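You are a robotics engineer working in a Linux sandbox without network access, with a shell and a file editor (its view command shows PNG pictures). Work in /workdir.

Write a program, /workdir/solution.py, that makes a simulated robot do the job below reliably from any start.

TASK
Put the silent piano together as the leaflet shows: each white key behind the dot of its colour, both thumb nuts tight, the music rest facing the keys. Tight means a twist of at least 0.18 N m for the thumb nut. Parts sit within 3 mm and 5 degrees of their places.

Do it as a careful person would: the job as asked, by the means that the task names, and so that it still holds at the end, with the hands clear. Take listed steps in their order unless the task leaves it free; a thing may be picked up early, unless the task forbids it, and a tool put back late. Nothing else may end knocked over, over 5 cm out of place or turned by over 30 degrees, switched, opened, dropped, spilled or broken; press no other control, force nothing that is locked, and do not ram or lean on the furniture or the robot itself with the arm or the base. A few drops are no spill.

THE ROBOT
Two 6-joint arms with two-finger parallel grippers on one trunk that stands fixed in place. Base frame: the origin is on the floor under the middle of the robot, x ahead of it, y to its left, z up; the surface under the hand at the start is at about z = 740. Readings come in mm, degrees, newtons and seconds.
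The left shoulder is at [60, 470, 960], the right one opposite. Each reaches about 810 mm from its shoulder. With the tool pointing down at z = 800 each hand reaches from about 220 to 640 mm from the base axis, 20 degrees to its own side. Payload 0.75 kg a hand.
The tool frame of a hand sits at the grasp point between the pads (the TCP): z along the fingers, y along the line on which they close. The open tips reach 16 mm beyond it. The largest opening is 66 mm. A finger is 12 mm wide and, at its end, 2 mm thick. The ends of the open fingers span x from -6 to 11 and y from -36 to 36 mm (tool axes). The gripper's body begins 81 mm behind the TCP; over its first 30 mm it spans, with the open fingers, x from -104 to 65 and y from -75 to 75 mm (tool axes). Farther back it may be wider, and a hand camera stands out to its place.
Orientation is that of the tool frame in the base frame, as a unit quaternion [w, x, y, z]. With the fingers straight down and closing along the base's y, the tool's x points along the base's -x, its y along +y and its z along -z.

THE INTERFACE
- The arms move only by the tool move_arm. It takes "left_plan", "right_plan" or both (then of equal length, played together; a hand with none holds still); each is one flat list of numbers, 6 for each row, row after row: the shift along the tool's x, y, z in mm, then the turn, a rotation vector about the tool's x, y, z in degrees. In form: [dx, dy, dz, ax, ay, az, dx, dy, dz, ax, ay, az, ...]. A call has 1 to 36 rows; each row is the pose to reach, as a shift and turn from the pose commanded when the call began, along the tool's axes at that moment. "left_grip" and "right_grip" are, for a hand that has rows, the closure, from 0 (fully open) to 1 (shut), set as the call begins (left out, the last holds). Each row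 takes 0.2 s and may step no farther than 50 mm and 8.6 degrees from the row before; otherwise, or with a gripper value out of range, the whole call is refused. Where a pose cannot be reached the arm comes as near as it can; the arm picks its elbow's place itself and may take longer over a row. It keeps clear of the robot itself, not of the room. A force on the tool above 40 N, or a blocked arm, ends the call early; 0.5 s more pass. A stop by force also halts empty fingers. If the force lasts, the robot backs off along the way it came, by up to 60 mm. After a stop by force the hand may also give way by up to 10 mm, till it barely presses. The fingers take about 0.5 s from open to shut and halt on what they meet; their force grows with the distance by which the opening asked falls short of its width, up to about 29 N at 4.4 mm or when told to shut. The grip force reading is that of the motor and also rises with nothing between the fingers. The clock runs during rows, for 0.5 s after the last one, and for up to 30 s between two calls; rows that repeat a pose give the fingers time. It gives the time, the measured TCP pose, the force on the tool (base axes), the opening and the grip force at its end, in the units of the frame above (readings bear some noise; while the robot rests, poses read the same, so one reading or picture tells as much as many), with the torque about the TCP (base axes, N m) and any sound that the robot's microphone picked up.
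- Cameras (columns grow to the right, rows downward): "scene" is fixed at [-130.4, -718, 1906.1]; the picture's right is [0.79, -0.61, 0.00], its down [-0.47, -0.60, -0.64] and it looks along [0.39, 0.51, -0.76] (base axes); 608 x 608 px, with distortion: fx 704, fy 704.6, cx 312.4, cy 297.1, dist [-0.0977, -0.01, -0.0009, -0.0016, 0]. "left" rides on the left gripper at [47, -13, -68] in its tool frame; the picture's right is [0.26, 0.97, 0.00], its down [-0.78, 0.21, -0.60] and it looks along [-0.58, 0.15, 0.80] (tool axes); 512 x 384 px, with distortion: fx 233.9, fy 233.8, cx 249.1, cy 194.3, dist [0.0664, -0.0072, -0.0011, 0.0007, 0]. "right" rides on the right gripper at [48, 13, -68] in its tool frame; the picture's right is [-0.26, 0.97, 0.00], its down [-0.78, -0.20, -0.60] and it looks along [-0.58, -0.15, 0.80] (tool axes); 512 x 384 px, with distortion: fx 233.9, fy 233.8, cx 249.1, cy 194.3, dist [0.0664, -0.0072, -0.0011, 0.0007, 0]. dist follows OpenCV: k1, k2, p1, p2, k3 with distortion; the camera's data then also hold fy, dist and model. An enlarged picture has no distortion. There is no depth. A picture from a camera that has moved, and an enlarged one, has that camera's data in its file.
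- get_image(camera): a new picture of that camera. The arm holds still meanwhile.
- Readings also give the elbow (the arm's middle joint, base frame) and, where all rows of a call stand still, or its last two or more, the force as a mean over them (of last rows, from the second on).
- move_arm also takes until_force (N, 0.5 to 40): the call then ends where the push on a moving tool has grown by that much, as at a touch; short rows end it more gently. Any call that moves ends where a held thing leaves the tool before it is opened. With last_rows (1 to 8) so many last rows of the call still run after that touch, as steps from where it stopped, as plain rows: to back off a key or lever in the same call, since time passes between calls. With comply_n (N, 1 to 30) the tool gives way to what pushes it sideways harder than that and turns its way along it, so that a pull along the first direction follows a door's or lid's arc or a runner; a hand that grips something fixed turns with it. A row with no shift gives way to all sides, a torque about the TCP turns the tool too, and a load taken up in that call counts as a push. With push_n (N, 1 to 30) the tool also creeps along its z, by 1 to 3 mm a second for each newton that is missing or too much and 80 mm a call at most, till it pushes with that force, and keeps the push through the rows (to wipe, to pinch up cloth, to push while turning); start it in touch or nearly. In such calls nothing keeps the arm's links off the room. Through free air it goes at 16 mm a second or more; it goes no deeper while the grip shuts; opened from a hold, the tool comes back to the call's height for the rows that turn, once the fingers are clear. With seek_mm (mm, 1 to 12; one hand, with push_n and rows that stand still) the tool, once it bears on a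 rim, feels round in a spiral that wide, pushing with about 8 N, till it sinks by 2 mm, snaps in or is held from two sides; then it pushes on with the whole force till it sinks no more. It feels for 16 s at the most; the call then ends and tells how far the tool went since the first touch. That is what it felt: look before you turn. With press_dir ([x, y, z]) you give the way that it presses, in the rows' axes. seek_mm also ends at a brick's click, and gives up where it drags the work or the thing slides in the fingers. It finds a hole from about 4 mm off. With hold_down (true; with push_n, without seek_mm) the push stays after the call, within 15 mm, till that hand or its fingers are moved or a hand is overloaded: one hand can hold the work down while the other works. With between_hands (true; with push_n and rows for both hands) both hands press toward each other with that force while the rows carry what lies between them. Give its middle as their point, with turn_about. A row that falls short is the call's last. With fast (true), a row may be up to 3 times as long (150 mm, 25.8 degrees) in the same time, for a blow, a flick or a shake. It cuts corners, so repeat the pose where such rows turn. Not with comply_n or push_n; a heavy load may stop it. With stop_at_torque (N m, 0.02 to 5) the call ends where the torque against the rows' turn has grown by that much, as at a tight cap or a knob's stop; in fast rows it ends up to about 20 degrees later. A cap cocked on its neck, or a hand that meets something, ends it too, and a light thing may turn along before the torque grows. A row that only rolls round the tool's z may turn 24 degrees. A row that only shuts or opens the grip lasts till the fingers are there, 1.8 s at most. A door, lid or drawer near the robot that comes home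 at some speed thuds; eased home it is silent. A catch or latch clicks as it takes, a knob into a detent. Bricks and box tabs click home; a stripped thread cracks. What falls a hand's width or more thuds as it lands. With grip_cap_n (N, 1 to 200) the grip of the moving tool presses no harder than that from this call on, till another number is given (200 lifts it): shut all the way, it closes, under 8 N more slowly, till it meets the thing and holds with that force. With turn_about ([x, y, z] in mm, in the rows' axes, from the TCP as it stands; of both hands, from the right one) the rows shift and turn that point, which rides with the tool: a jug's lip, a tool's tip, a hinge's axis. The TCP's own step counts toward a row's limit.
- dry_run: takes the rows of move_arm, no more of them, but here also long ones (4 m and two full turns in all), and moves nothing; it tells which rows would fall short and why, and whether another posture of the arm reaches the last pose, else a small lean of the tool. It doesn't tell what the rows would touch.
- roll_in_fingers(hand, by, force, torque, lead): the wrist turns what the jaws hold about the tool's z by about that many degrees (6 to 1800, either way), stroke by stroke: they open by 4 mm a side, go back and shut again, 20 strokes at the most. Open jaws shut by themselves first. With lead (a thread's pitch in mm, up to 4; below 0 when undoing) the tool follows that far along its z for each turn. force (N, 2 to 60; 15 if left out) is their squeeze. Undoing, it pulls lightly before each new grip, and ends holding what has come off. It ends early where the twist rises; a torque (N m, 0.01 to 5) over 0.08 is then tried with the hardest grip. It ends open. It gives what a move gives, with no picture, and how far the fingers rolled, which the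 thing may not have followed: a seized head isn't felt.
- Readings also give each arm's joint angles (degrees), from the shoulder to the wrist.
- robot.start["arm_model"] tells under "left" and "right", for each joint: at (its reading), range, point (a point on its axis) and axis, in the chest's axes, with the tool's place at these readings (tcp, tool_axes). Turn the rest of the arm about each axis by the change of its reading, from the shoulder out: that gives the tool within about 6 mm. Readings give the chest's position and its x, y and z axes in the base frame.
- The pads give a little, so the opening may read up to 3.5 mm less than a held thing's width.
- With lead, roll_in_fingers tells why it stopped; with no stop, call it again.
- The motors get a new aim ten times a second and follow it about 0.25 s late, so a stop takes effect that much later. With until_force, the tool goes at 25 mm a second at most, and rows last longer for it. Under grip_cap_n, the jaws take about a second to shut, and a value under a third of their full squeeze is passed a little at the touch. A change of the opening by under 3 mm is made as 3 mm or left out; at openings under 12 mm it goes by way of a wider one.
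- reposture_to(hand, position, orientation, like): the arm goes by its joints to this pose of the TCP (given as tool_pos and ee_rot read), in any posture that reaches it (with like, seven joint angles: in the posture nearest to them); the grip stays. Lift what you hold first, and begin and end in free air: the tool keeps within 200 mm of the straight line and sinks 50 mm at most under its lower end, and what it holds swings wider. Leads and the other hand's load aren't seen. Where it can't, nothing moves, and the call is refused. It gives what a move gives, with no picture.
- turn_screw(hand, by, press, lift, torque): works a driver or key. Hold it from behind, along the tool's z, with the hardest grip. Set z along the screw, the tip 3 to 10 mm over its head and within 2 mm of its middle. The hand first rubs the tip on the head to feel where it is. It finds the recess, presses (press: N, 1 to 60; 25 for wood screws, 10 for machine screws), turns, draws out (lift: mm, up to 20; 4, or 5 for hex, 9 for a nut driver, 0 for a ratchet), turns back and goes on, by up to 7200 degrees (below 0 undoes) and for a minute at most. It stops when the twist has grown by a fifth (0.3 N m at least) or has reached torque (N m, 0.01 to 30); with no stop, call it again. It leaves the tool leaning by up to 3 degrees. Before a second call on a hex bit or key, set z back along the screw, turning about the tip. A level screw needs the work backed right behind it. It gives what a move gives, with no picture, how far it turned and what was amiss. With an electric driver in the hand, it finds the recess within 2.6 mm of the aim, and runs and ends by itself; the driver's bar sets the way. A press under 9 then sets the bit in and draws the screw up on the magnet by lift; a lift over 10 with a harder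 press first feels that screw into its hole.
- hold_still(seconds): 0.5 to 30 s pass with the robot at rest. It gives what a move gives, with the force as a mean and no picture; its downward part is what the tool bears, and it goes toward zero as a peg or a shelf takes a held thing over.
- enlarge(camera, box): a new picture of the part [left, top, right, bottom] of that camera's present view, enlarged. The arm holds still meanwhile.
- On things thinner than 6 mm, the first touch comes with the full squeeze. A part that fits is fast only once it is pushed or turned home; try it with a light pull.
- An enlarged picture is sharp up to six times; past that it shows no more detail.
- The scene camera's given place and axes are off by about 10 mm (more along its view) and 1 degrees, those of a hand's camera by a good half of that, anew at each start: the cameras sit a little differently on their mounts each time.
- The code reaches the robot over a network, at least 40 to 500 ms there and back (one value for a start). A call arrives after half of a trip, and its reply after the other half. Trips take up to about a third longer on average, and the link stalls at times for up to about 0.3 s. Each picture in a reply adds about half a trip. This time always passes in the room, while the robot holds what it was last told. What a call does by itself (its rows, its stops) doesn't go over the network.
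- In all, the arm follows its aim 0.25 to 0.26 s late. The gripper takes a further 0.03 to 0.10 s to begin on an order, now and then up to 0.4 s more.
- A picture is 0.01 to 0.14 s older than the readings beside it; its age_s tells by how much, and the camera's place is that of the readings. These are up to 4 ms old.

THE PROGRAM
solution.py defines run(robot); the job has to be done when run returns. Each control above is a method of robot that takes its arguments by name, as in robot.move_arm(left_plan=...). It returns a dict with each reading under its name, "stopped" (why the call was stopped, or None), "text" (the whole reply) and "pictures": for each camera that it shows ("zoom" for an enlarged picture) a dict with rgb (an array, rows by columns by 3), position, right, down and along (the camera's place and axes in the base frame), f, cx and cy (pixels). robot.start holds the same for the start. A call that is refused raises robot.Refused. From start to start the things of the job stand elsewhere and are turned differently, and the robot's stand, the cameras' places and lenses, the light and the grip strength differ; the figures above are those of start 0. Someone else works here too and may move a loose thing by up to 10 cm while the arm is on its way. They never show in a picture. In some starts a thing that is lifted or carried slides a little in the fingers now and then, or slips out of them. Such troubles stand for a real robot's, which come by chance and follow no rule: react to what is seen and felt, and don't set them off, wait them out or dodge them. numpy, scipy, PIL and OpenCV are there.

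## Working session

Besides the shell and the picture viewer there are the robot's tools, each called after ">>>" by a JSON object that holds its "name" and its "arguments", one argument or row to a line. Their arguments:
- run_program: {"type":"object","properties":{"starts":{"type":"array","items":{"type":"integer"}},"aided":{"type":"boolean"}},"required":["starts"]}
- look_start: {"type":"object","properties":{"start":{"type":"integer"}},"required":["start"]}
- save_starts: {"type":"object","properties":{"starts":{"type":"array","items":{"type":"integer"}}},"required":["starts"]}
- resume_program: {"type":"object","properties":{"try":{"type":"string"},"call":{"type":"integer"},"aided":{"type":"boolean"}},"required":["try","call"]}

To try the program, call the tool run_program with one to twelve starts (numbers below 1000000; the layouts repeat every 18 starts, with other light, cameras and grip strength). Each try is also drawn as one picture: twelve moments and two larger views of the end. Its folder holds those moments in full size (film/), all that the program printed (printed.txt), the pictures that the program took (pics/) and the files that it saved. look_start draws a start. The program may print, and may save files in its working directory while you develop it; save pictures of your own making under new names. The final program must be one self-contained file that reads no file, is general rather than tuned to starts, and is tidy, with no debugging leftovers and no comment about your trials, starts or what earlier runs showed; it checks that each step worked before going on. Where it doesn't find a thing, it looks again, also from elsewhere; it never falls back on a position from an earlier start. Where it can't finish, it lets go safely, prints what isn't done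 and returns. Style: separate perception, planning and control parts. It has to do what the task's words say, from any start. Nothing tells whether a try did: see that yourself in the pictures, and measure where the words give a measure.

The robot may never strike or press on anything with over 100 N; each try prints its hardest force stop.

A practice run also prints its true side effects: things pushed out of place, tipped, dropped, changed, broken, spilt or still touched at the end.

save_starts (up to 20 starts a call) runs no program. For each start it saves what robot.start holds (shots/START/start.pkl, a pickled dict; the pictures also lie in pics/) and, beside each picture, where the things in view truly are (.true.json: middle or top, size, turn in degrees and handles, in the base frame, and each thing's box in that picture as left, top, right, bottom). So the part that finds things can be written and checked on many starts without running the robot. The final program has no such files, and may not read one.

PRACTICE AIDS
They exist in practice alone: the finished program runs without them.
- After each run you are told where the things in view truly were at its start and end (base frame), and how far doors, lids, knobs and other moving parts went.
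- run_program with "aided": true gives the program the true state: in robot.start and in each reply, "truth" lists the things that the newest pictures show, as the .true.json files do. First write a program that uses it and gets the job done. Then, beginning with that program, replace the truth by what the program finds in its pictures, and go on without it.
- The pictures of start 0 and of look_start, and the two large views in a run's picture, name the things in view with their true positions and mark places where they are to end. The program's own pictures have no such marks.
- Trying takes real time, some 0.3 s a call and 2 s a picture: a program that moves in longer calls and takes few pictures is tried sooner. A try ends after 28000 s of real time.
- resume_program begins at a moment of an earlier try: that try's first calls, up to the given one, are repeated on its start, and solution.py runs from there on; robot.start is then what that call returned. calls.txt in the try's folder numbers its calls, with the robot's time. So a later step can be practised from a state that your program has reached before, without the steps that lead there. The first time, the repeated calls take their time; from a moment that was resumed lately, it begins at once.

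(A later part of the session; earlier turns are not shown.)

```bash
cd /workdir; cat src/i_job.py | head -520
```

```text
# ======================================================================
# Control: turning a thumb nut
# ======================================================================

class Screwing:
    """Turns a nut down its stud, stroke by stroke. The hand swings about the stud, so it may lean to reach it."""

    TWIST, TIGHT, PLENTY = 0.28, 0.25, 0.33
    PITCH, THREAD_START, ON_TOP = 1.0, 6.5, 8.1
    HOP = 7.0

    def __init__(self, scene, arm, nut, seat):
        self.scene, self.arm, self.nut, self.seat = scene, arm, nut, seat
        self.hold = turn("z", yaw_of(arm.tool() @ inverse(nut.grasp.hold))) @ nut.grasp.hold
        self.home = apply(scene.bed.pose @ seat.pose, (0, 0, 0))
        low, high = stroke_range(arm.chain, Relief(scene), pose(self.home), self.hold)
        self.stroke = np.clip((high - low) // 30 * 30, 30, 300)
        self.end = min(low + (high - low - self.stroke) / 2, max(low, -LEAST_STROKE))
        self.height, self.correction, self.pull = self.THREAD_START, np.zeros(3), np.zeros(3)
        self.idle_torques = None

    def grip_point(self):
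        return (self.arm.tool() @ inverse(self.hold))[:3, 3]

    def angle(self):
        return self.end - 30 + (yaw_of(self.arm.tool() @ inverse(self.hold)) - self.end + 30) % 360

    def tool_at(self, point, angle):
        return pose(point) @ turn("z", angle) @ self.hold

    def swing(self, centre, by, move, fast, **options):
        """Swing the hand about the upright through `centre`; it shifts by `move` early on."""
        start = pose(-centre) @ self.arm.goal()
        fractions = np.linspace(0, 1, int(abs(by) / (24 if fast else 8)) + 2)[1:]
        self.arm.sweep([pose(centre + move * min(3 * f, 1)) @ turn("z", f * by) @ start for f in fractions], fast=fast, **options)

    def centre(self):
        return (self.arm.goal() @ inverse(self.hold))[:3, 3]

    def twist(self, centre, by, move=np.zeros(3), fast=False):
        """Turn the nut clockwise; tells whether its twist stopped the hand."""
        try:
            self.swing(centre, by, move + UP * self.PITCH * by / 360, fast, stop_at_torque=self.TWIST)
        except Stopped:
            return True
        return False

    def height_held(self):
        """How high the nut in the fingers is seen to be above its seat."""
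        picture = self.arm.picture()
        self.scene.measure_hold(picture, self.nut)
        self.scene.follow_bed(picture)
        return self.seat.offsets(self.scene.bed.pose, self.nut.pose)[0, 2]

    def comes_off(self):
        """Try with a light pull whether the nut is still free of the thread; if it isn't, the hand goes back down."""
        down = self.arm.goal()
        self.arm.rise(14.0, 3.0)
        if self.height_held() > self.ON_TOP + 3.4:
            return True
        self.arm.slide(down, 3.0)
        return False

    def start(self):
        """Set the held nut, which hovers over the stud, on the thread and give it a first stroke."""
        arm, nut = self.arm, self.nut
        height = self.seat.offsets(self.scene.bed.pose, arm.tool() @ nut.in_hand)[0, 2]
        nut.holder, nut.stud = None, self.seat
        arm.slide(raised(arm.goal(), self.THREAD_START - 2.5 - height), 2.0)
        if self.height_held() > self.ON_TOP:
            arm.rub()
            if self.height_held() > self.ON_TOP and self.comes_off():
                nut.holder, nut.stud = arm.hand, None
                raise Trouble("the thumb nut didn't go on its stud")
        self.twist((arm.goal() @ nut.in_hand)[:3, 3], self.end)

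    def sight(self):
        """Correct the nut's height on the stud by a picture; tells whether that showed it."""
        height = self.scene.height_on_stud(self.arm.picture(), self.nut, self.height)
        if height is not None:
            self.height = max((self.height + height) / 2, 0.0)
        return height is not None

    def nut_point(self):
        return apply(self.scene.bed.pose @ self.seat.pose, self.height * UP)

    def hover(self):
        """The posture from which the work can be taken up again."""
        return self.arm.chain.joints(self.tool_at(self.nut_point() + HOVER * UP, self.end + self.stroke))

    def regrip(self):
        """Swing back with open fingers and bring them around the nut anew, learning how far the arm lands off."""
        arm, start = self.arm, self.end + self.stroke
        arm.grip(NUT_CLEAR)
        if start - self.angle() > 5:
            self.swing(self.grip_point(), start - self.angle(), self.HOP * UP, fast=self.nut.grasp.tilt == 0)
        for height, allowed in ((self.HOP, 2.0), (20.0, 2.5), (20.0, 3.5)):
            point = self.nut_point()
            arm.ease(self.tool_at(point + self.correction, start), height)
            miss = self.grip_point() - point
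            self.correction = np.clip(self.correction - 0.5 * miss, -4, 4) if miss[2] < arm.BLOCKED else self.correction / 2
            self.sight()
            if np.abs(self.grip_point() - self.nut_point()).max() < allowed:
                return
        raise Trouble("the fingers didn't get around the thumb nut")

    def squeeze(self):
        self.arm.grip(0.0)
        if abs(self.arm.opening - NUT_SIZE + 1) > 2.5:
            raise Trouble("the fingers didn't close on the thumb nut")

    def turn_on(self):
        """One stroke, steered so that it doesn't drag the bed. Tells whether the nut's twist stopped it."""
        self.regrip()
        self.squeeze()
        before, angle = self.grip_point(), self.angle()
        far_to_go = self.nut.grasp.tilt == 0 and self.height > 1.5 + self.PITCH * self.stroke / 360
        stopped = self.twist(self.centre(), -self.stroke, self.pull, far_to_go)
        dragged, lead = self.grip_point() - before, self.PITCH * (angle - self.angle()) / 360
        if not stopped:
            homeward = np.clip((self.home - self.nut_point()) * (0.2, 0.2, 0), -1, 1)
            self.pull = np.clip(self.pull + 0.5 * (homeward - lead * UP - dragged), -3, 3)
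            self.scene.bed.pose = shift(*dragged[:2] / 2) @ self.scene.bed.pose
        self.height = max(self.height - lead, 0.0)
        return stopped

    def feel(self):
        """Yields the torque about the upright after each of a few small steps."""
        centre = self.centre()
        for _ in range(int(min(self.stroke, 42) // 6)):
            with suppress(Stopped):
                self.swing(centre, -6, np.zeros(3), fast=False)
            yield self.arm.moment[2]

    def twist_taken(self):
        """The twist that the nut takes: what small steps need with it, beyond what they need with open fingers."""
        if self.idle_torques is None:
            self.regrip()
            self.idle_torques = list(self.feel())
        self.regrip()
        self.squeeze()
        most = 0.0
        for torque, idle in zip(self.feel(), self.idle_torques):
            most = max(most, torque - idle)
            if most > self.PLENTY:
                break
        return most

    def tighten(self):
        """Go on until the nut is down and takes the wanted twist, or has had the fingers slip round it for two turns."""
        unchecked = slipped = 0
        for _ in range(int(4200 / self.stroke)):
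            stopped = self.turn_on()
            unchecked += self.stroke * (self.height < 0.8)
            if self.height < 1.5 and (stopped or unchecked >= 240):
                slipped += max(unchecked, 120) * (self.height < 0.5)
                if self.twist_taken() > self.TIGHT or slipped > 900:
                    return
                unchecked = 0
        raise Trouble("the thumb nut doesn't get tight")


# ======================================================================
# Control: handling the parts
# ======================================================================

class Job(Rig):
    """Fits the parts one after the other, checking each move by sight."""

    CAPTURE = {"white": 1.1, "black": 1.0, "rail": 1.2, "nut": 0.8, "rest": 1.1}
    SEATED = 2.5
    MOST_BED_MOVES = 7

    def __init__(self, robot):
        super().__init__(robot)
        self.screwing = self.home = None
        self.bed_moves = Counter()

    def survey(self):
        super().survey()
        self.home = level(self.scene.bed.pose)

    def close_on(self, arm, part, grasp):
        """Bring the open fingers beside a part and shut them on it."""
        tool, outward, correction = grasp.tool(part.pose), part.pose[:3, :3] @ grasp.outward, np.zeros(3)
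        for height, allowed in ((25.0, 2.2), (14.0, 2.8), (14.0, 4.5)):
            arm.ease(pose(correction) @ tool, height, outward)
            miss = (arm.tool() - tool)[:3, 3]
            if np.linalg.norm(miss) < allowed and abs(miss @ outward) < 3.3:
                break
            correction -= np.clip(0.4 * miss, -1.5, 1.5)
        else:
            raise Trouble(f"the fingers didn't get beside the {part.name}")
        arm.grip(0.0)
        if not -4.5 < arm.opening - grasp.width < 2.5:
            if arm.opening < 1.0 and part.loose():
                part.lose()
            arm.grip(grasp.opening)
            raise Trouble(f"the fingers didn't close on the {part.name}")
        across_pads = to_vector(inverse(arm.tool()) @ tool) * (1, 0, 1, 0, 1, 0)
        part.holder, part.grasp, part.in_hand, part.misses = arm.hand, grasp, from_vector(across_pads) @ inverse(grasp.hold), 0
        part.failures[arm.hand, grasp] -= 1

    def fetch(self, pick):
        """Take a part from where it lies and see how it sits in the fingers."""
        scene, part, grasp, arm = self.scene, pick.part, pick.grasp, self.arms[pick.hand]
        planned = part.pose
        part.failures[arm.hand, grasp] += 1
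        self.travel(arm, arm.chain.joints(grasp.tool(planned, HOVER)), grasp.opening)
        scene.confirm(arm.picture(), part)
        if max(gap(planned, part.pose)) > 6:
            part.failures[arm.hand, grasp] -= 0.8
            raise Trouble(f"the {part.name} has moved")
        part.last_pose = part.pose
        self.close_on(arm, part, grasp)
        arm.rise(16.0 if part.flat() else HOVER)
        scene.measure_hold(arm.picture(), part)

    def hand_over(self, part):
        """Pass a part that is held by a side or its bottom to the other hand, a step toward turning it upright."""
        scene, giver, held = self.scene, self.arms[part.holder], part.grasp
        plan = Planner(scene).exchange(part, Hold(giver.hand, held, inverse(part.in_hand), 0.0))
        if plan.pose is None or part.misses >= TRIES_PER_HOLD:
            part.misses += 1
            return self.set_down(part, part.last_pose)
        taker, grasp = self.arms[plan.hand], plan.grasp
        part.misses += 1
        part.failures[taker.hand, grasp] += 1
        self.travel(giver, giver.chain.joints(plan.pose @ inverse(part.in_hand)))
        scene.measure_hold(giver.picture(), part)
        way_out = pose(STANDOFF * part.pose[:3, :3] @ held.outward) @ giver.goal()
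        self.go(taker, taker.chain.joints(grasp.tool(part.pose, STANDOFF)), grasp.opening + 14)
        try:
            taker.slide(grasp.tool(part.pose, HOVER + 10))
            scene.sight_offered(taker.picture(), part)
            self.close_on(taker, part, grasp)
        except Trouble:
            taker.grip(grasp.opening + 14)
            taker.slide(grasp.tool(part.pose, STANDOFF))
            raise
        giver.grip(held.opening + 10)
        giver.slide(way_out)
        self.park(giver)
        scene.measure_hold(taker.picture(), part)

    def let_go(self, arm, part):
        part.pose, part.holder = arm.tool() @ part.in_hand, None
        arm.grip(part.grasp.release)
        arm.rise(HOVER)

    def set_down(self, part, spot):
        arm = self.arms[part.holder]
        part.failures[arm.hand, part.grasp] += part.misses
        part.relays += 1
        self.travel(arm, arm.chain.joints(raised(spot, 14.0) @ inverse(part.in_hand)))
        arm.slide(raised(spot, -1.0) @ inverse(part.in_hand), 4.0)
        self.let_go(arm, part)
        part.pose = level(part.pose) if stands_flat(spot) else part.pose
        self.scene.confirm(arm.picture(), part)

    def sight_on_bed(self, arm, part):
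        picture = arm.picture()
        self.scene.measure_hold(picture, part)
        self.scene.follow_bed(picture)

    def align(self, arm, part, seat):
        """Bring a part's holes just above their pins."""
        bed, tolerance, correction = self.scene.bed, self.CAPTURE[part.kind], np.zeros(3)

        def miss():
            offsets = seat.offsets(bed.pose, arm.tool() @ part.in_hand)
            return max(np.linalg.norm(offsets[:, :2], axis=1).max(), np.abs(offsets[:, 2] - seat.depth - 4).max() / 3)

        for attempt in range(3):
            for again in range(4):
                tool = raised(seat.nearest(bed.pose, arm.tool() @ part.in_hand), seat.depth + 4) @ inverse(part.in_hand)
                arm.ease(pose(correction) @ tool, 20.0 if part.kind == "black" else 12.0)
                if miss() < tolerance * (1 + 0.1 * again):
                    break
                correction += 0.25 * np.clip((tool - arm.tool())[:3, 3], -2, 2)
            self.sight_on_bed(arm, part)
            if miss() < tolerance * (1.3 + 0.3 * attempt):
                return
        raise Trouble(f"the {part.name} doesn't come over its pins")

    def lower(self, arm, part, delivery):
        """Take a part down over its pins. If it lands on them, rub it about lightly until the holes find them."""
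        scene, seat = self.scene, delivery.seat
        bottom = raised(arm.goal(), delivery.lift - seat.depth - 4)
        for rubs in range(3):
            arm.slide(bottom, 3.5)
            scene.measure_hold(arm.picture(), part)
            offsets = seat.offsets(scene.bed.pose, part.pose)
            aside = np.abs(offsets[:, :2]).max()
            if offsets[:, 2].max() < seat.depth - 4 and aside < 5:
                return
            if aside > 3.5 or rubs == 2:
                raise Trouble(f"the {part.name} didn't go over its pins")
            goal = seat.nearest(scene.bed.pose, part.pose)
            bottom = pose(-0.5 * goal[:3, :2] @ offsets[:, :2].mean(0)) @ raised(goal, delivery.lift) @ inverse(part.in_hand)
            arm.slide(raised(bottom, seat.depth - 6 - delivery.lift), 3.5)
            arm.rub()

    def insert(self, part, delivery):
        """Lower the held part over its pins and leave it there."""
        scene, seat, arm = self.scene, delivery.seat, self.arms[part.holder]
        part.misses += 1
        self.travel(arm, arm.chain.joints(raised(delivery.pose, seat.depth + 18) @ inverse(part.in_hand)))
        self.sight_on_bed(arm, part)
        self.align(arm, part, seat)
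        if part.kind == "nut":
            self.screwing = Screwing(scene, arm, part, seat)
            self.screwing.start()
            return self.finish_nut()
        self.lower(arm, part, delivery)
        self.let_go(arm, part)
        self.settle(arm, part, seat)

    def height_in_seat(self, arm, part, seat):
        """How high a part stands on its pins, seen from where the hand is or else from farther off."""
        height = self.scene.above_seat(arm.picture(), part, seat)
        for picture in self.views_of(part.shape, part.pose, 2) if height is None else ():
            height = self.scene.above_seat(picture, part, seat)
            if height is not None:
                break
        if height is None or height > seat.depth - 3:
            raise Trouble(f"the {part.name} isn't on its pins")
        return height

    def settle(self, arm, part, seat):
        """See that a part has sunk to its seat, and press it home with shut fingers if it hasn't."""
        for presses in range(3):
            height = self.height_in_seat(arm, part, seat)
            if height < self.SEATED + presses:
                return self.scene.join(part, seat)
            tool = seat.nearest(self.scene.bed.pose, part.pose) @ part.touch(part.grasp)
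            self.travel(arm, arm.chain.joints(raised(tool, height + 18)))
            arm.grip(0.0)
            arm.ease(tool, height + 8)
            arm.rise(25.0, **arm.closure(part.grasp.opening))
        raise Trouble(f"the {part.name} doesn't sink to its seat")

    def finish_nut(self):
        arm, nut = self.screwing.arm, self.screwing.nut
        self.screwing.tighten()
        arm.grip(NUT_CLEAR)
        arm.rise(HOVER)
        self.scene.join(nut, nut.stud)

    def resume_nut(self):
        """Go back to a nut that was left on its stud, if it is still there."""
        scene, screwing, nut = self.scene, self.screwing, self.screwing.nut
        self.travel(screwing.arm, screwing.hover(), NUT_CLEAR)
        if not screwing.sight() and screwing.height > screwing.THREAD_START - 1:
            nut.stud = None
            nut.lose()
            raise Trouble("the thumb nut has come off its stud")
        self.finish_nut()

    def drag(self, part):
        """Pull a part out of a tight place with the shut fingertips on its top."""
        hand, tool, move = Planner(self.scene).drag(part)
        arm = self.arms[hand]
        part.relays += 1
        self.travel(arm, arm.chain.joints(raised(tool, 20.0)))
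        arm.grip(0.0)
        arm.ease(raised(tool, -3.0), 15.0)
        arm.slide(pose(move) @ arm.goal(), 5.0)
        arm.rise(HOVER)
        part.pose = pose(move) @ part.pose
        part.lose()
        self.search(most=6)

    def slide_bed(self, slide):
        """Take hold of the seated rail and slide the bed over the table with it."""
        scene, arm, grasp = self.scene, self.arms[slide.hand], slide.grasp
        bed, rail = scene.bed, scene.rail
        rail.failures[arm.hand, grasp] += 1
        self.travel(arm, arm.chain.joints(grasp.tool(bed.pose @ rail.seat.pose, HOVER)), grasp.opening)
        scene.follow_bed(arm.picture())
        rail.pose = bed.pose @ rail.seat.pose
        self.close_on(arm, rail, grasp)
        rail.holder, start = None, level(bed.pose)
        hold = inverse(start) @ arm.goal()
        try:
            for station in stations(start, slide.goal, 90):
                in_hand = inverse(arm.tool()) @ bed.pose
                with suppress(Stopped):
                    arm.slide(station @ hold, 8.0)
                bed.pose = level(arm.tool() @ in_hand)
                scene.follow_bed(arm.picture())
                distance, angle = gap(bed.pose, station)
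                if distance > 25 or angle > 12:
                    rail.failures[arm.hand, grasp] += 1
                    raise Trouble("the key bed doesn't slide along")
        finally:
            arm.grip(grasp.opening)
            arm.rise(HOVER)
        scene.follow_bed(arm.picture())

    def bed_move(self, parts):
        """What is to be done first about the bed's place: it comes near for the nuts, and goes back before the rest."""
        kind = parts[0].kind
        if kind not in ("nut", "rest") or self.bed_moves[kind] >= self.MOST_BED_MOVES:
            return None
        planner = SlidePlanner(self.scene)
        plan = planner.toward_hands(parts) if kind == "nut" else planner.homeward(self.home)
        self.bed_moves[kind] += plan is not None
        return plan

    def check_on_pins(self, part, seat, way):
        """Look from close by at a part that has dropped onto its pins, and see it home."""
        arm, part.grasp = self.arms[way.hand], way.grasp
        part.misses += 2
        self.travel(arm, arm.chain.joints(way.grasp.tool(part.pose, HOVER)), way.grasp.release)
        self.settle(arm, part, seat)

    def take_up(self, parts):
        """With empty hands: see to a fallen part or a half-turned nut, else fetch the next part."""
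        scene, planner = self.scene, Planner(self.scene)
        strays = [part for part in scene.parts if part.loose() and not part.flat()]
        for stray in strays:
            seat = stray in parts and stray.kind != "nut" and stray.misses <= TRIES_PER_HOLD and scene.pinned_seat(stray)
            if seat and (way := planner.inspection(stray)).cost < np.inf:
                return self.check_on_pins(stray, seat, way)
            pick = planner.rescue(stray)
            if pick.hand:
                return self.fetch(pick)
        ready = [part for part in parts if part.loose() and part.flat()]
        on_bed = [stray for stray in strays if scene.bed.covers(apply(stray.pose, stray.shape.points)).any()]
        if any(part.stud for part in parts):
            return self.resume_nut()
        if on_bed or not ready:
            return self.drag((on_bed or [stray for stray in strays if stray in parts])[0])
        plan = self.bed_move(ready) or planner.next_pick(ready)
        if isinstance(plan, Slide):
            return self.slide_bed(plan)
        self.fetch(plan)
        if plan.spot is not None:
            self.set_down(plan.part, plan.spot)

    def deliver(self, part, due):
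        """Get rid of the held part: to the other hand, to the table or, if that is `due`, to its seat."""
        if part.grasp.quarter_turns:
            return self.hand_over(part)
        delivery = Planner(self.scene).delivery(part, due)
        if delivery.seat is None:
            self.set_down(part, delivery.pose)
        else:
            self.insert(part, delivery)

    def step(self, parts):
        """One move toward seating one of the parts."""
        scene = self.scene
        for wanted in ([scene.bed], parts):
            if all(part.pose is None for part in wanted):
                self.search()
            if all(part.pose is None for part in wanted):
                raise Trouble(f"the {wanted[0].name} is not to be seen")
        if scene.held() is None:
            self.take_up(parts)
        while scene.held() is not None:
            self.deliver(scene.held(), scene.held() in parts)

    def recover(self):
        """Get clear of the work after a setback, and look for what it has made go missing."""
        scene, part = self.scene, self.scene.held()
        if part is not None:
            arm = self.arms[part.holder]
            arm.grip(0.0)
            if abs(arm.opening - part.grasp.width + 1) > 3.5:
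                part.pose = arm.tool() @ part.in_hand
                part.lose()
        elif self.screwing and self.screwing.nut.stud:
            self.screwing.arm.grip(NUT_CLEAR)
        relief = Relief(scene)
        for arm in self.arms.values():
            if relief.room(arm.tool(), hand_points(round(arm.opening))[0]) < HOVER:
                arm.rise(30.0)
        if scene.held() is None:
            self.search(most=6)

    def unseated(self, kind):
        return [part for part in self.scene.parts if part.kind == kind and part.seat is None]

    def fit_all(self, kind):
        """Seat all parts of a kind, retrying after setbacks."""
        setbacks = 0
        for _ in range(20 + 6 * len(self.unseated(kind))):
            try:
                self.step(self.unseated(kind))
                setbacks = 0
            except Trouble:
                setbacks += 1
                if setbacks > 8:
                    raise
                with suppress(Trouble):
                    self.recover()
            if not self.unseated(kind):
                return
        raise Trouble(f"the {self.unseated(kind)[0].name} doesn't get to its place")

    def withdraw(self):
        """Put down whatever is still held and take the hands clear."""
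        with suppress(Trouble):
            self.recover()
        for _ in range(3):
            if self.scene.held() is not None:
                with suppress(Trouble):
                    self.scene.bed.pose = self.scene.bed.last_pose if self.scene.bed.pose is None else self.scene.bed.pose
                    self.deliver(self.scene.held(), due=False)
        for arm in sorted(self.arms.values(), key=lambda arm: abs(arm.tool()[1, 3])):
            with suppress(Trouble):
                self.park(arm)


def run(robot):
    job = Job(robot)
```

```bash
cd /workdir; tail -n 12 src/i_job.py; cat src/g_arm.py src/h_job.py
```

```text
def run(robot):
    job = Job(robot)
    try:
        job.survey()
        for kind in STEPS:
            job.fit_all(kind)
    except (Trouble, robot.Refused) as trouble:
        left = Counter(part.name for kind in STEPS for part in job.unseated(kind))
        print(f"Stopped: {trouble}. Not fitted: {', '.join(f'{count} x {name}' for name, count in left.items())}.")
    else:
        print("The piano is put together.")
    job.withdraw()


# ======================================================================
# Control: the arms
# ======================================================================

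class Arm:
    """One arm, steered joint by joint so that its sag and friction are made up for."""

    WIDEST, BLOCKED = 66.0, 4.5
    WHOLE_PICTURE = [0.0, 0.0, 512.0, 384.0]
    LEAST_STEP = np.array([0.05, 0.06, 0.08, 0.15, 0.15, 0.15])
    RUN_UP = np.array([0.6, 0.0, 0.0, 0.8, 0.0, 1.0])

    def __init__(self, robot, hand):
        self.robot, self.hand = robot, hand
        start = robot.start
        shoulder = np.array(start["chest position"]) + start["arm_model"][hand]["point"][1]
        self.side = np.sign(shoulder[1])
        self.signs = np.array([-self.side, 1, 1, -self.side, 1, -self.side])
        self.nominal = Chain(shoulder)
        self.read(start)
        lens = start["pictures"][hand]
        camera = pose(lens["position"], orthonormal(np.array([lens["right"], lens["down"], lens["along"]]).T))
        self.chain = Chain(shoulder, inverse(self.nominal.tool(self.q)) @ camera)
        self.aim, self.wanted, self.since, self.direction = None, self.q, self.q, np.zeros(6)
        self.learned, self.table_colours = np.zeros((2, 6)), []

    def read(self, reply):
        """Take the joint angles from a reply, sharpened by the finer reading of the tool's pose."""
        w, x, y, z = reply[f"{self.hand}_ee_rot"]
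        tool = pose(reply[f"{self.hand}_tool_pos"], Rotation.from_quat([x, y, z, w]).as_matrix())
        q = self.signs * np.delete(reply[f"{self.hand}_joint angles"], 2)
        weights = 1 / np.array([0.12, 0.12, 0.12, 0.06, 0.06, 0.06])
        slopes = np.vstack([self.nominal.jacobian(q, tool) * weights[:, None], np.eye(6) / 0.035])
        misses = np.r_[to_vector(inverse(self.nominal.tool(q)) @ tool) * weights, np.zeros(6)]
        self.q = q + np.linalg.lstsq(slopes, misses, rcond=None)[0]
        self.opening = float(reply[f"{self.hand}_grip_width"])
        self.moment = np.array(reply[f"{self.hand}_moment"], float)

    def tool(self):
        return self.chain.tool(self.q)

    def picture(self):
        """An undistorted picture, taken anew if the arm had not yet come to rest."""
        data = self.robot.enlarge(camera=self.hand, box=self.WHOLE_PICTURE)["pictures"]["zoom"]
        if np.linalg.norm(apply(self.nominal.tool(self.q), self.chain.mount[:3, 3]) - data["position"]) > 3:
            self.read(self.robot.hold_still(seconds=0.5))
            data = self.robot.enlarge(camera=self.hand, box=self.WHOLE_PICTURE)["pictures"]["zoom"]
        colour = table_colour(data["rgb"])
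        if colour is not None and len(self.table_colours) < 8:
            self.table_colours.append(colour)
        gain = COLOURS[TABLE] / np.median(self.table_colours or [COLOURS[TABLE]], axis=0)
        picture = Picture(data, self.hand, self.q, self.opening, gain)
        picture.place(self.chain, 4)
        return picture

    def anchor(self):
        """Command the pose that the arm stands in, so that later rows count from a known pose."""
        aim = self.nominal.tool(self.q - self.lag(self.q, np.zeros(6)))
        x, y, z, w = Rotation.from_matrix(aim[:3, :3]).as_quat()
        self.read(self.robot.reposture_to(hand=self.hand, position=aim[:3, 3].tolist(), orientation=[w, x, y, z],
                                          like=np.insert(self.signs * self.q, 2, 0).tolist()))
        self.aim, self.wanted, self.since, self.direction = aim, self.q, self.q, np.zeros(6)

    def lag(self, q, direction):
        """How far each joint stands beyond its command after moving that way (0: at rest)."""
        torque = self.nominal.gravity(q)
        sag = 0.2 * np.array([0, 1, 0, 0, 0, 0]) + torque * (0, 0.125, 0.17, 1.3, 1.3, 0)
        friction = np.array([0.12, 0.15, 0.35, 0.15, 0.22, 0.25]) + np.abs(torque) * (0, 0.085, 0, 0, 0, 0)
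        return sag - direction * friction + ((1 + direction) * self.learned[0] + (1 - direction) * self.learned[1]) / 2

    def play(self, aims, **options):
        """Send commanded poses as rows, in as many calls as they need."""
        rows, most_turn = [], 25.0 if options.get("fast") else 8.3
        for aim in aims:
            last = rows[-1] if rows else self.aim
            distance, angle = gap(last, aim)
            count = int(max(distance / 48, angle / most_turn)) + 1
            rows += [between(last, aim, k / count) for k in range(1, count + 1)]
        while rows:
            count = 1
            while count < min(len(rows), 36) and gap(self.aim, rows[count])[1] < 178 - most_turn:
                count += 1
            plan = [float(value) for row in rows[:count] for value in to_vector(inverse(self.aim) @ row)]
            reply = self.robot.move_arm(**{f"{self.hand}_plan": plan}, **options)
            self.read(reply)
            self.aim, rows = rows[count - 1], rows[count:]
            if reply["stopped"]:
                self.aim = None
                raise Stopped(f"the {self.hand} arm was {reply['stopped']}")

    def in_reach(self, postures):
        if np.isnan(postures).any():
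            raise Trouble(f"the {self.hand} arm can't reach that far")
        return postures

    def aims(self, postures):
        """What to command so that the joints pass through these postures."""
        aims = []
        for q in postures:
            moved = np.abs(q - self.since) > self.LEAST_STEP
            self.direction = np.where(moved, np.sign(q - self.since), self.direction)
            self.since, self.wanted = np.where(moved, q, self.since), q
            aims.append(self.nominal.tool(q - self.lag(q, self.direction)))
        return aims

    def paced(self, way, pace):
        """Postures along a way at up to `pace` mm a row, closer together toward its end."""
        tools = [self.nominal.tool(q) for q in self.in_reach(way)]
        lengths = [max(distance, 4.5 * angle * pace / 30, 1e-6) for distance, angle in map(gap, tools, tools[1:])]
        marks = np.r_[0, np.cumsum(lengths)]
        stations, stride = [marks[-1]], min(pace, 2.0)
        while stations[0] > 1.3 * stride:
            stations.insert(0, stations[0] - stride)
            stride = min(pace, 2.2 * stride)
        return np.stack([np.interp(stations, marks, angles) for angles in way.T], axis=1)

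    def follow(self, way, pace=30.0, **options):
        if self.aim is None:
            self.anchor()
        self.play(self.aims(self.paced(np.vstack([self.wanted, way]), pace)), **options)

    def goal(self):
        """The pose that the tool was last sent to."""
        return self.chain.tool(self.q if self.aim is None else self.wanted)

    def slide(self, T, pace=12.0, **options):
        """Move the tool straight to a pose."""
        self.follow(straight(self.chain, self.goal(), T), pace, **options)

    def rise(self, height, pace=12.0, **options):
        self.slide(self.chain.hoisted(self.goal(), height), pace, **options)

    def sweep(self, tools, **options):
        """Move the tool through poses, one a row."""
        if self.aim is None:
            self.anchor()
        self.play(self.aims(self.in_reach(self.chain.joints(np.stack(tools)))), **options)

    def ease(self, T, height=12.0, up=UP):
        """Come down to a pose with every joint sliding one way, which makes its friction repeatable."""
        if self.aim is None:
            self.anchor()
        top, goal, below = (self.chain.joints(pose(z * up) @ T) for z in (height, 0, -height))
        onward = np.where(below >= goal, 1, -1)
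        start = top - onward * np.maximum(self.RUN_UP - onward * (goal - top), 0) * (self.RUN_UP > 0)
        postures = np.vstack([self.paced(np.stack([self.wanted, start]), 12.0), self.paced(np.stack([start, goal]), 3.5)])
        self.play(self.aims(postures))
        if (self.tool() - T)[:3, 3] @ up < self.BLOCKED:
            miss = np.clip(self.q - goal, -0.6, 0.6) * np.array([self.direction > 0, self.direction < 0])
            self.learned = np.clip(self.learned + 0.3 * miss, -0.9, 0.9)

    def rub(self, radius=2.0):
        """Take the tool once round a small level circle."""
        centre = self.goal()
        self.sweep([shift(radius * np.cos(a), radius * np.sin(a)) @ centre for a in np.linspace(0, 2 * np.pi, 11)] + [centre])

    def closure(self, opening):
        return {f"{self.hand}_grip": float(np.clip(1 - opening / self.WIDEST, 0, 1))}

    def grip(self, opening, **options):
        if self.aim is None:
            self.anchor()
        self.play([self.aim], **self.closure(opening), **options)


# ======================================================================
# Control: moving about and looking over the table
# ======================================================================

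class Rig:
    """Both arms and the scene they work in."""

    CELLS = grid(np.arange(220.0, 821, 30), np.arange(-720.0, 721, 30), [TABLE_Z])

    def __init__(self, robot):
        self.arms = {hand: Arm(robot, hand) for hand in HANDS}
        self.scene = Scene({hand: arm.chain for hand, arm in self.arms.items()})
        self.views = {hand: Views(arm.chain, arm.side) for hand, arm in self.arms.items()}
        self.lenses, self.survey_pictures = {}, []
        self.sought = self.unseen = self.used = None

    def travel(self, arm, goal, opening=None):
        """Go to a posture by a free way, with the other arm out of the way."""
        for other in self.arms.values():
            if other is not arm:
                self.park(other)
        self.go(arm, goal, opening)

    def go(self, arm, goal, opening=None):
        load = self.scene.held()
        load = load if load and load.holder == arm.hand else None
        way = route(arm.chain, Relief(self.scene), arm.q, arm.in_reach(goal), max(arm.opening, opening or 0), load)
        if way is None:
            raise Trouble(f"no free way for the {arm.hand} arm")
        arm.follow(way, 22.0 if load else 36.0, **(arm.closure(opening) if opening else {}))
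        if load:
            load.pose = arm.tool() @ load.in_hand

    def park(self, arm):
        place = np.array([300.0, arm.side * 470.0, 960.0])
        if np.linalg.norm(arm.tool()[:3, 3] - place) > 60:
            goal = arm.chain.joints(pointing(place, 180))
            self.go(arm, np.r_[goal[:5], np.clip(arm.q[5], -150, 150)])

    def look_from(self, arm, posture):
        self.travel(arm, posture, Arm.WIDEST)
        picture = self.lenses[arm.hand] = arm.picture()
        if self.scene.table is None:
            self.scene.study(picture)
            self.survey_pictures.append(picture.table_only())
        else:
            self.scene.review(picture)
        return picture

    def best_view(self, points, interest, used):
        """The free arm and the unused posture that would show the most of interest."""
        held = self.scene.held()
        worth = {hand: views.worth(self.lenses[hand], points, interest, self.arms[hand].q) * ~used[hand]
                 for hand, views in self.views.items() if not (held and held.holder == hand)}
        hand = max(worth, key=lambda hand: worth[hand].max())
        best = worth[hand].argmax()
        used[hand] |= self.views[hand].travel(self.views[hand].postures[best]) < 25
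        return self.arms[hand], self.views[hand].postures[best]

    def no_views(self):
        return {hand: np.zeros(len(views.postures), bool) for hand, views in self.views.items()}

    def views_of(self, shape, T, count):
        """Pictures of a shape at T from one place after another."""
        points, used = apply(T, underside(shape)), self.no_views()
        for _ in range(count):
            arm, posture = self.best_view(points, np.ones(len(points)), used)
            self.travel(arm, posture, Arm.WIDEST)
            yield arm.picture()

    def survey(self):
        """Calibrate both arms on the bed, then look around until every part is found."""
        scene = self.scene
        for arm in self.arms.values():
            arm.grip(Arm.WIDEST)
            self.lenses[arm.hand] = arm.picture()
        interest = np.exp(-((self.CELLS[:, 0] - 450) / 220) ** 2 - (self.CELLS[:, 1] / 200) ** 2)
        for arm in self.arms.values():
            views = self.views[arm.hand]
            used = np.zeros(len(views.postures), bool)
            for _ in range(12):
                sightings = sum(hand == arm.hand and landmark == scene.bed.landmark
                                for hand, _, landmark, *_ in scene.calibration.sightings)
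                if scene.bed.pose is None:
                    sight = views.sight(self.lenses[arm.hand], self.CELLS, 520)
                    best = (sight @ interest).argmax()
                    interest[sight[best]] *= 0.5
                elif sightings < 2 or scene.calibration.doubt(arm.hand) > 0.6:
                    best = self.telling_view(arm, used, sightings)
                else:
                    break
                used[best] = True
                self.look_from(arm, views.postures[best])
        if scene.bed.pose is None:
            raise Trouble("the key bed is not to be seen")
        self.search(least=4)
        scene.table = TableMap(self.survey_pictures, scene)

    def telling_view(self, arm, used, sightings):
        """The view of the bed that would tell the most about an arm's errors."""
        scene, views, bed = self.scene, self.views[arm.hand], self.scene.bed
        shown = views.sight(self.lenses[arm.hand], apply(bed.pose, bed.template.points), 460).mean(1) * ~used
        choices = np.nonzero(shown >= min(0.55, 0.9 * shown.max()) if sightings else shown == shown.max())[0]
        noise = 2 * scene.calibration.MODEL_ERROR
        gains = [np.linalg.slogdet(noise + scene.calibration.spread(arm.hand, q, bed.pose, bed.landmark))[1]
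                 for q in views.postures[choices]]
        return choices[np.argmax(gains + 2 * shown[choices] - views.travel(arm.q)[choices] / 300)]

    def search(self, least=0, most=16):
        """Look at the table from new places, the likeliest first, until no part is missing."""
        scene = self.scene
        if set(scene.missing()) != self.sought:
            self.unseen, self.used = np.ones(len(self.CELLS)), self.no_views()
        for count in range(most):
            if count >= least and not scene.missing():
                break
            points = scene.next_hint()
            if points is None:
                points, interest = self.CELLS, self.unseen * scene.likelihood(self.CELLS)
            else:
                interest = np.ones(len(points))
            self.unseen *= scene.still_open(self.look_from(*self.best_view(points, interest, self.used)), self.CELLS)
        self.sought = set(scene.missing())
```

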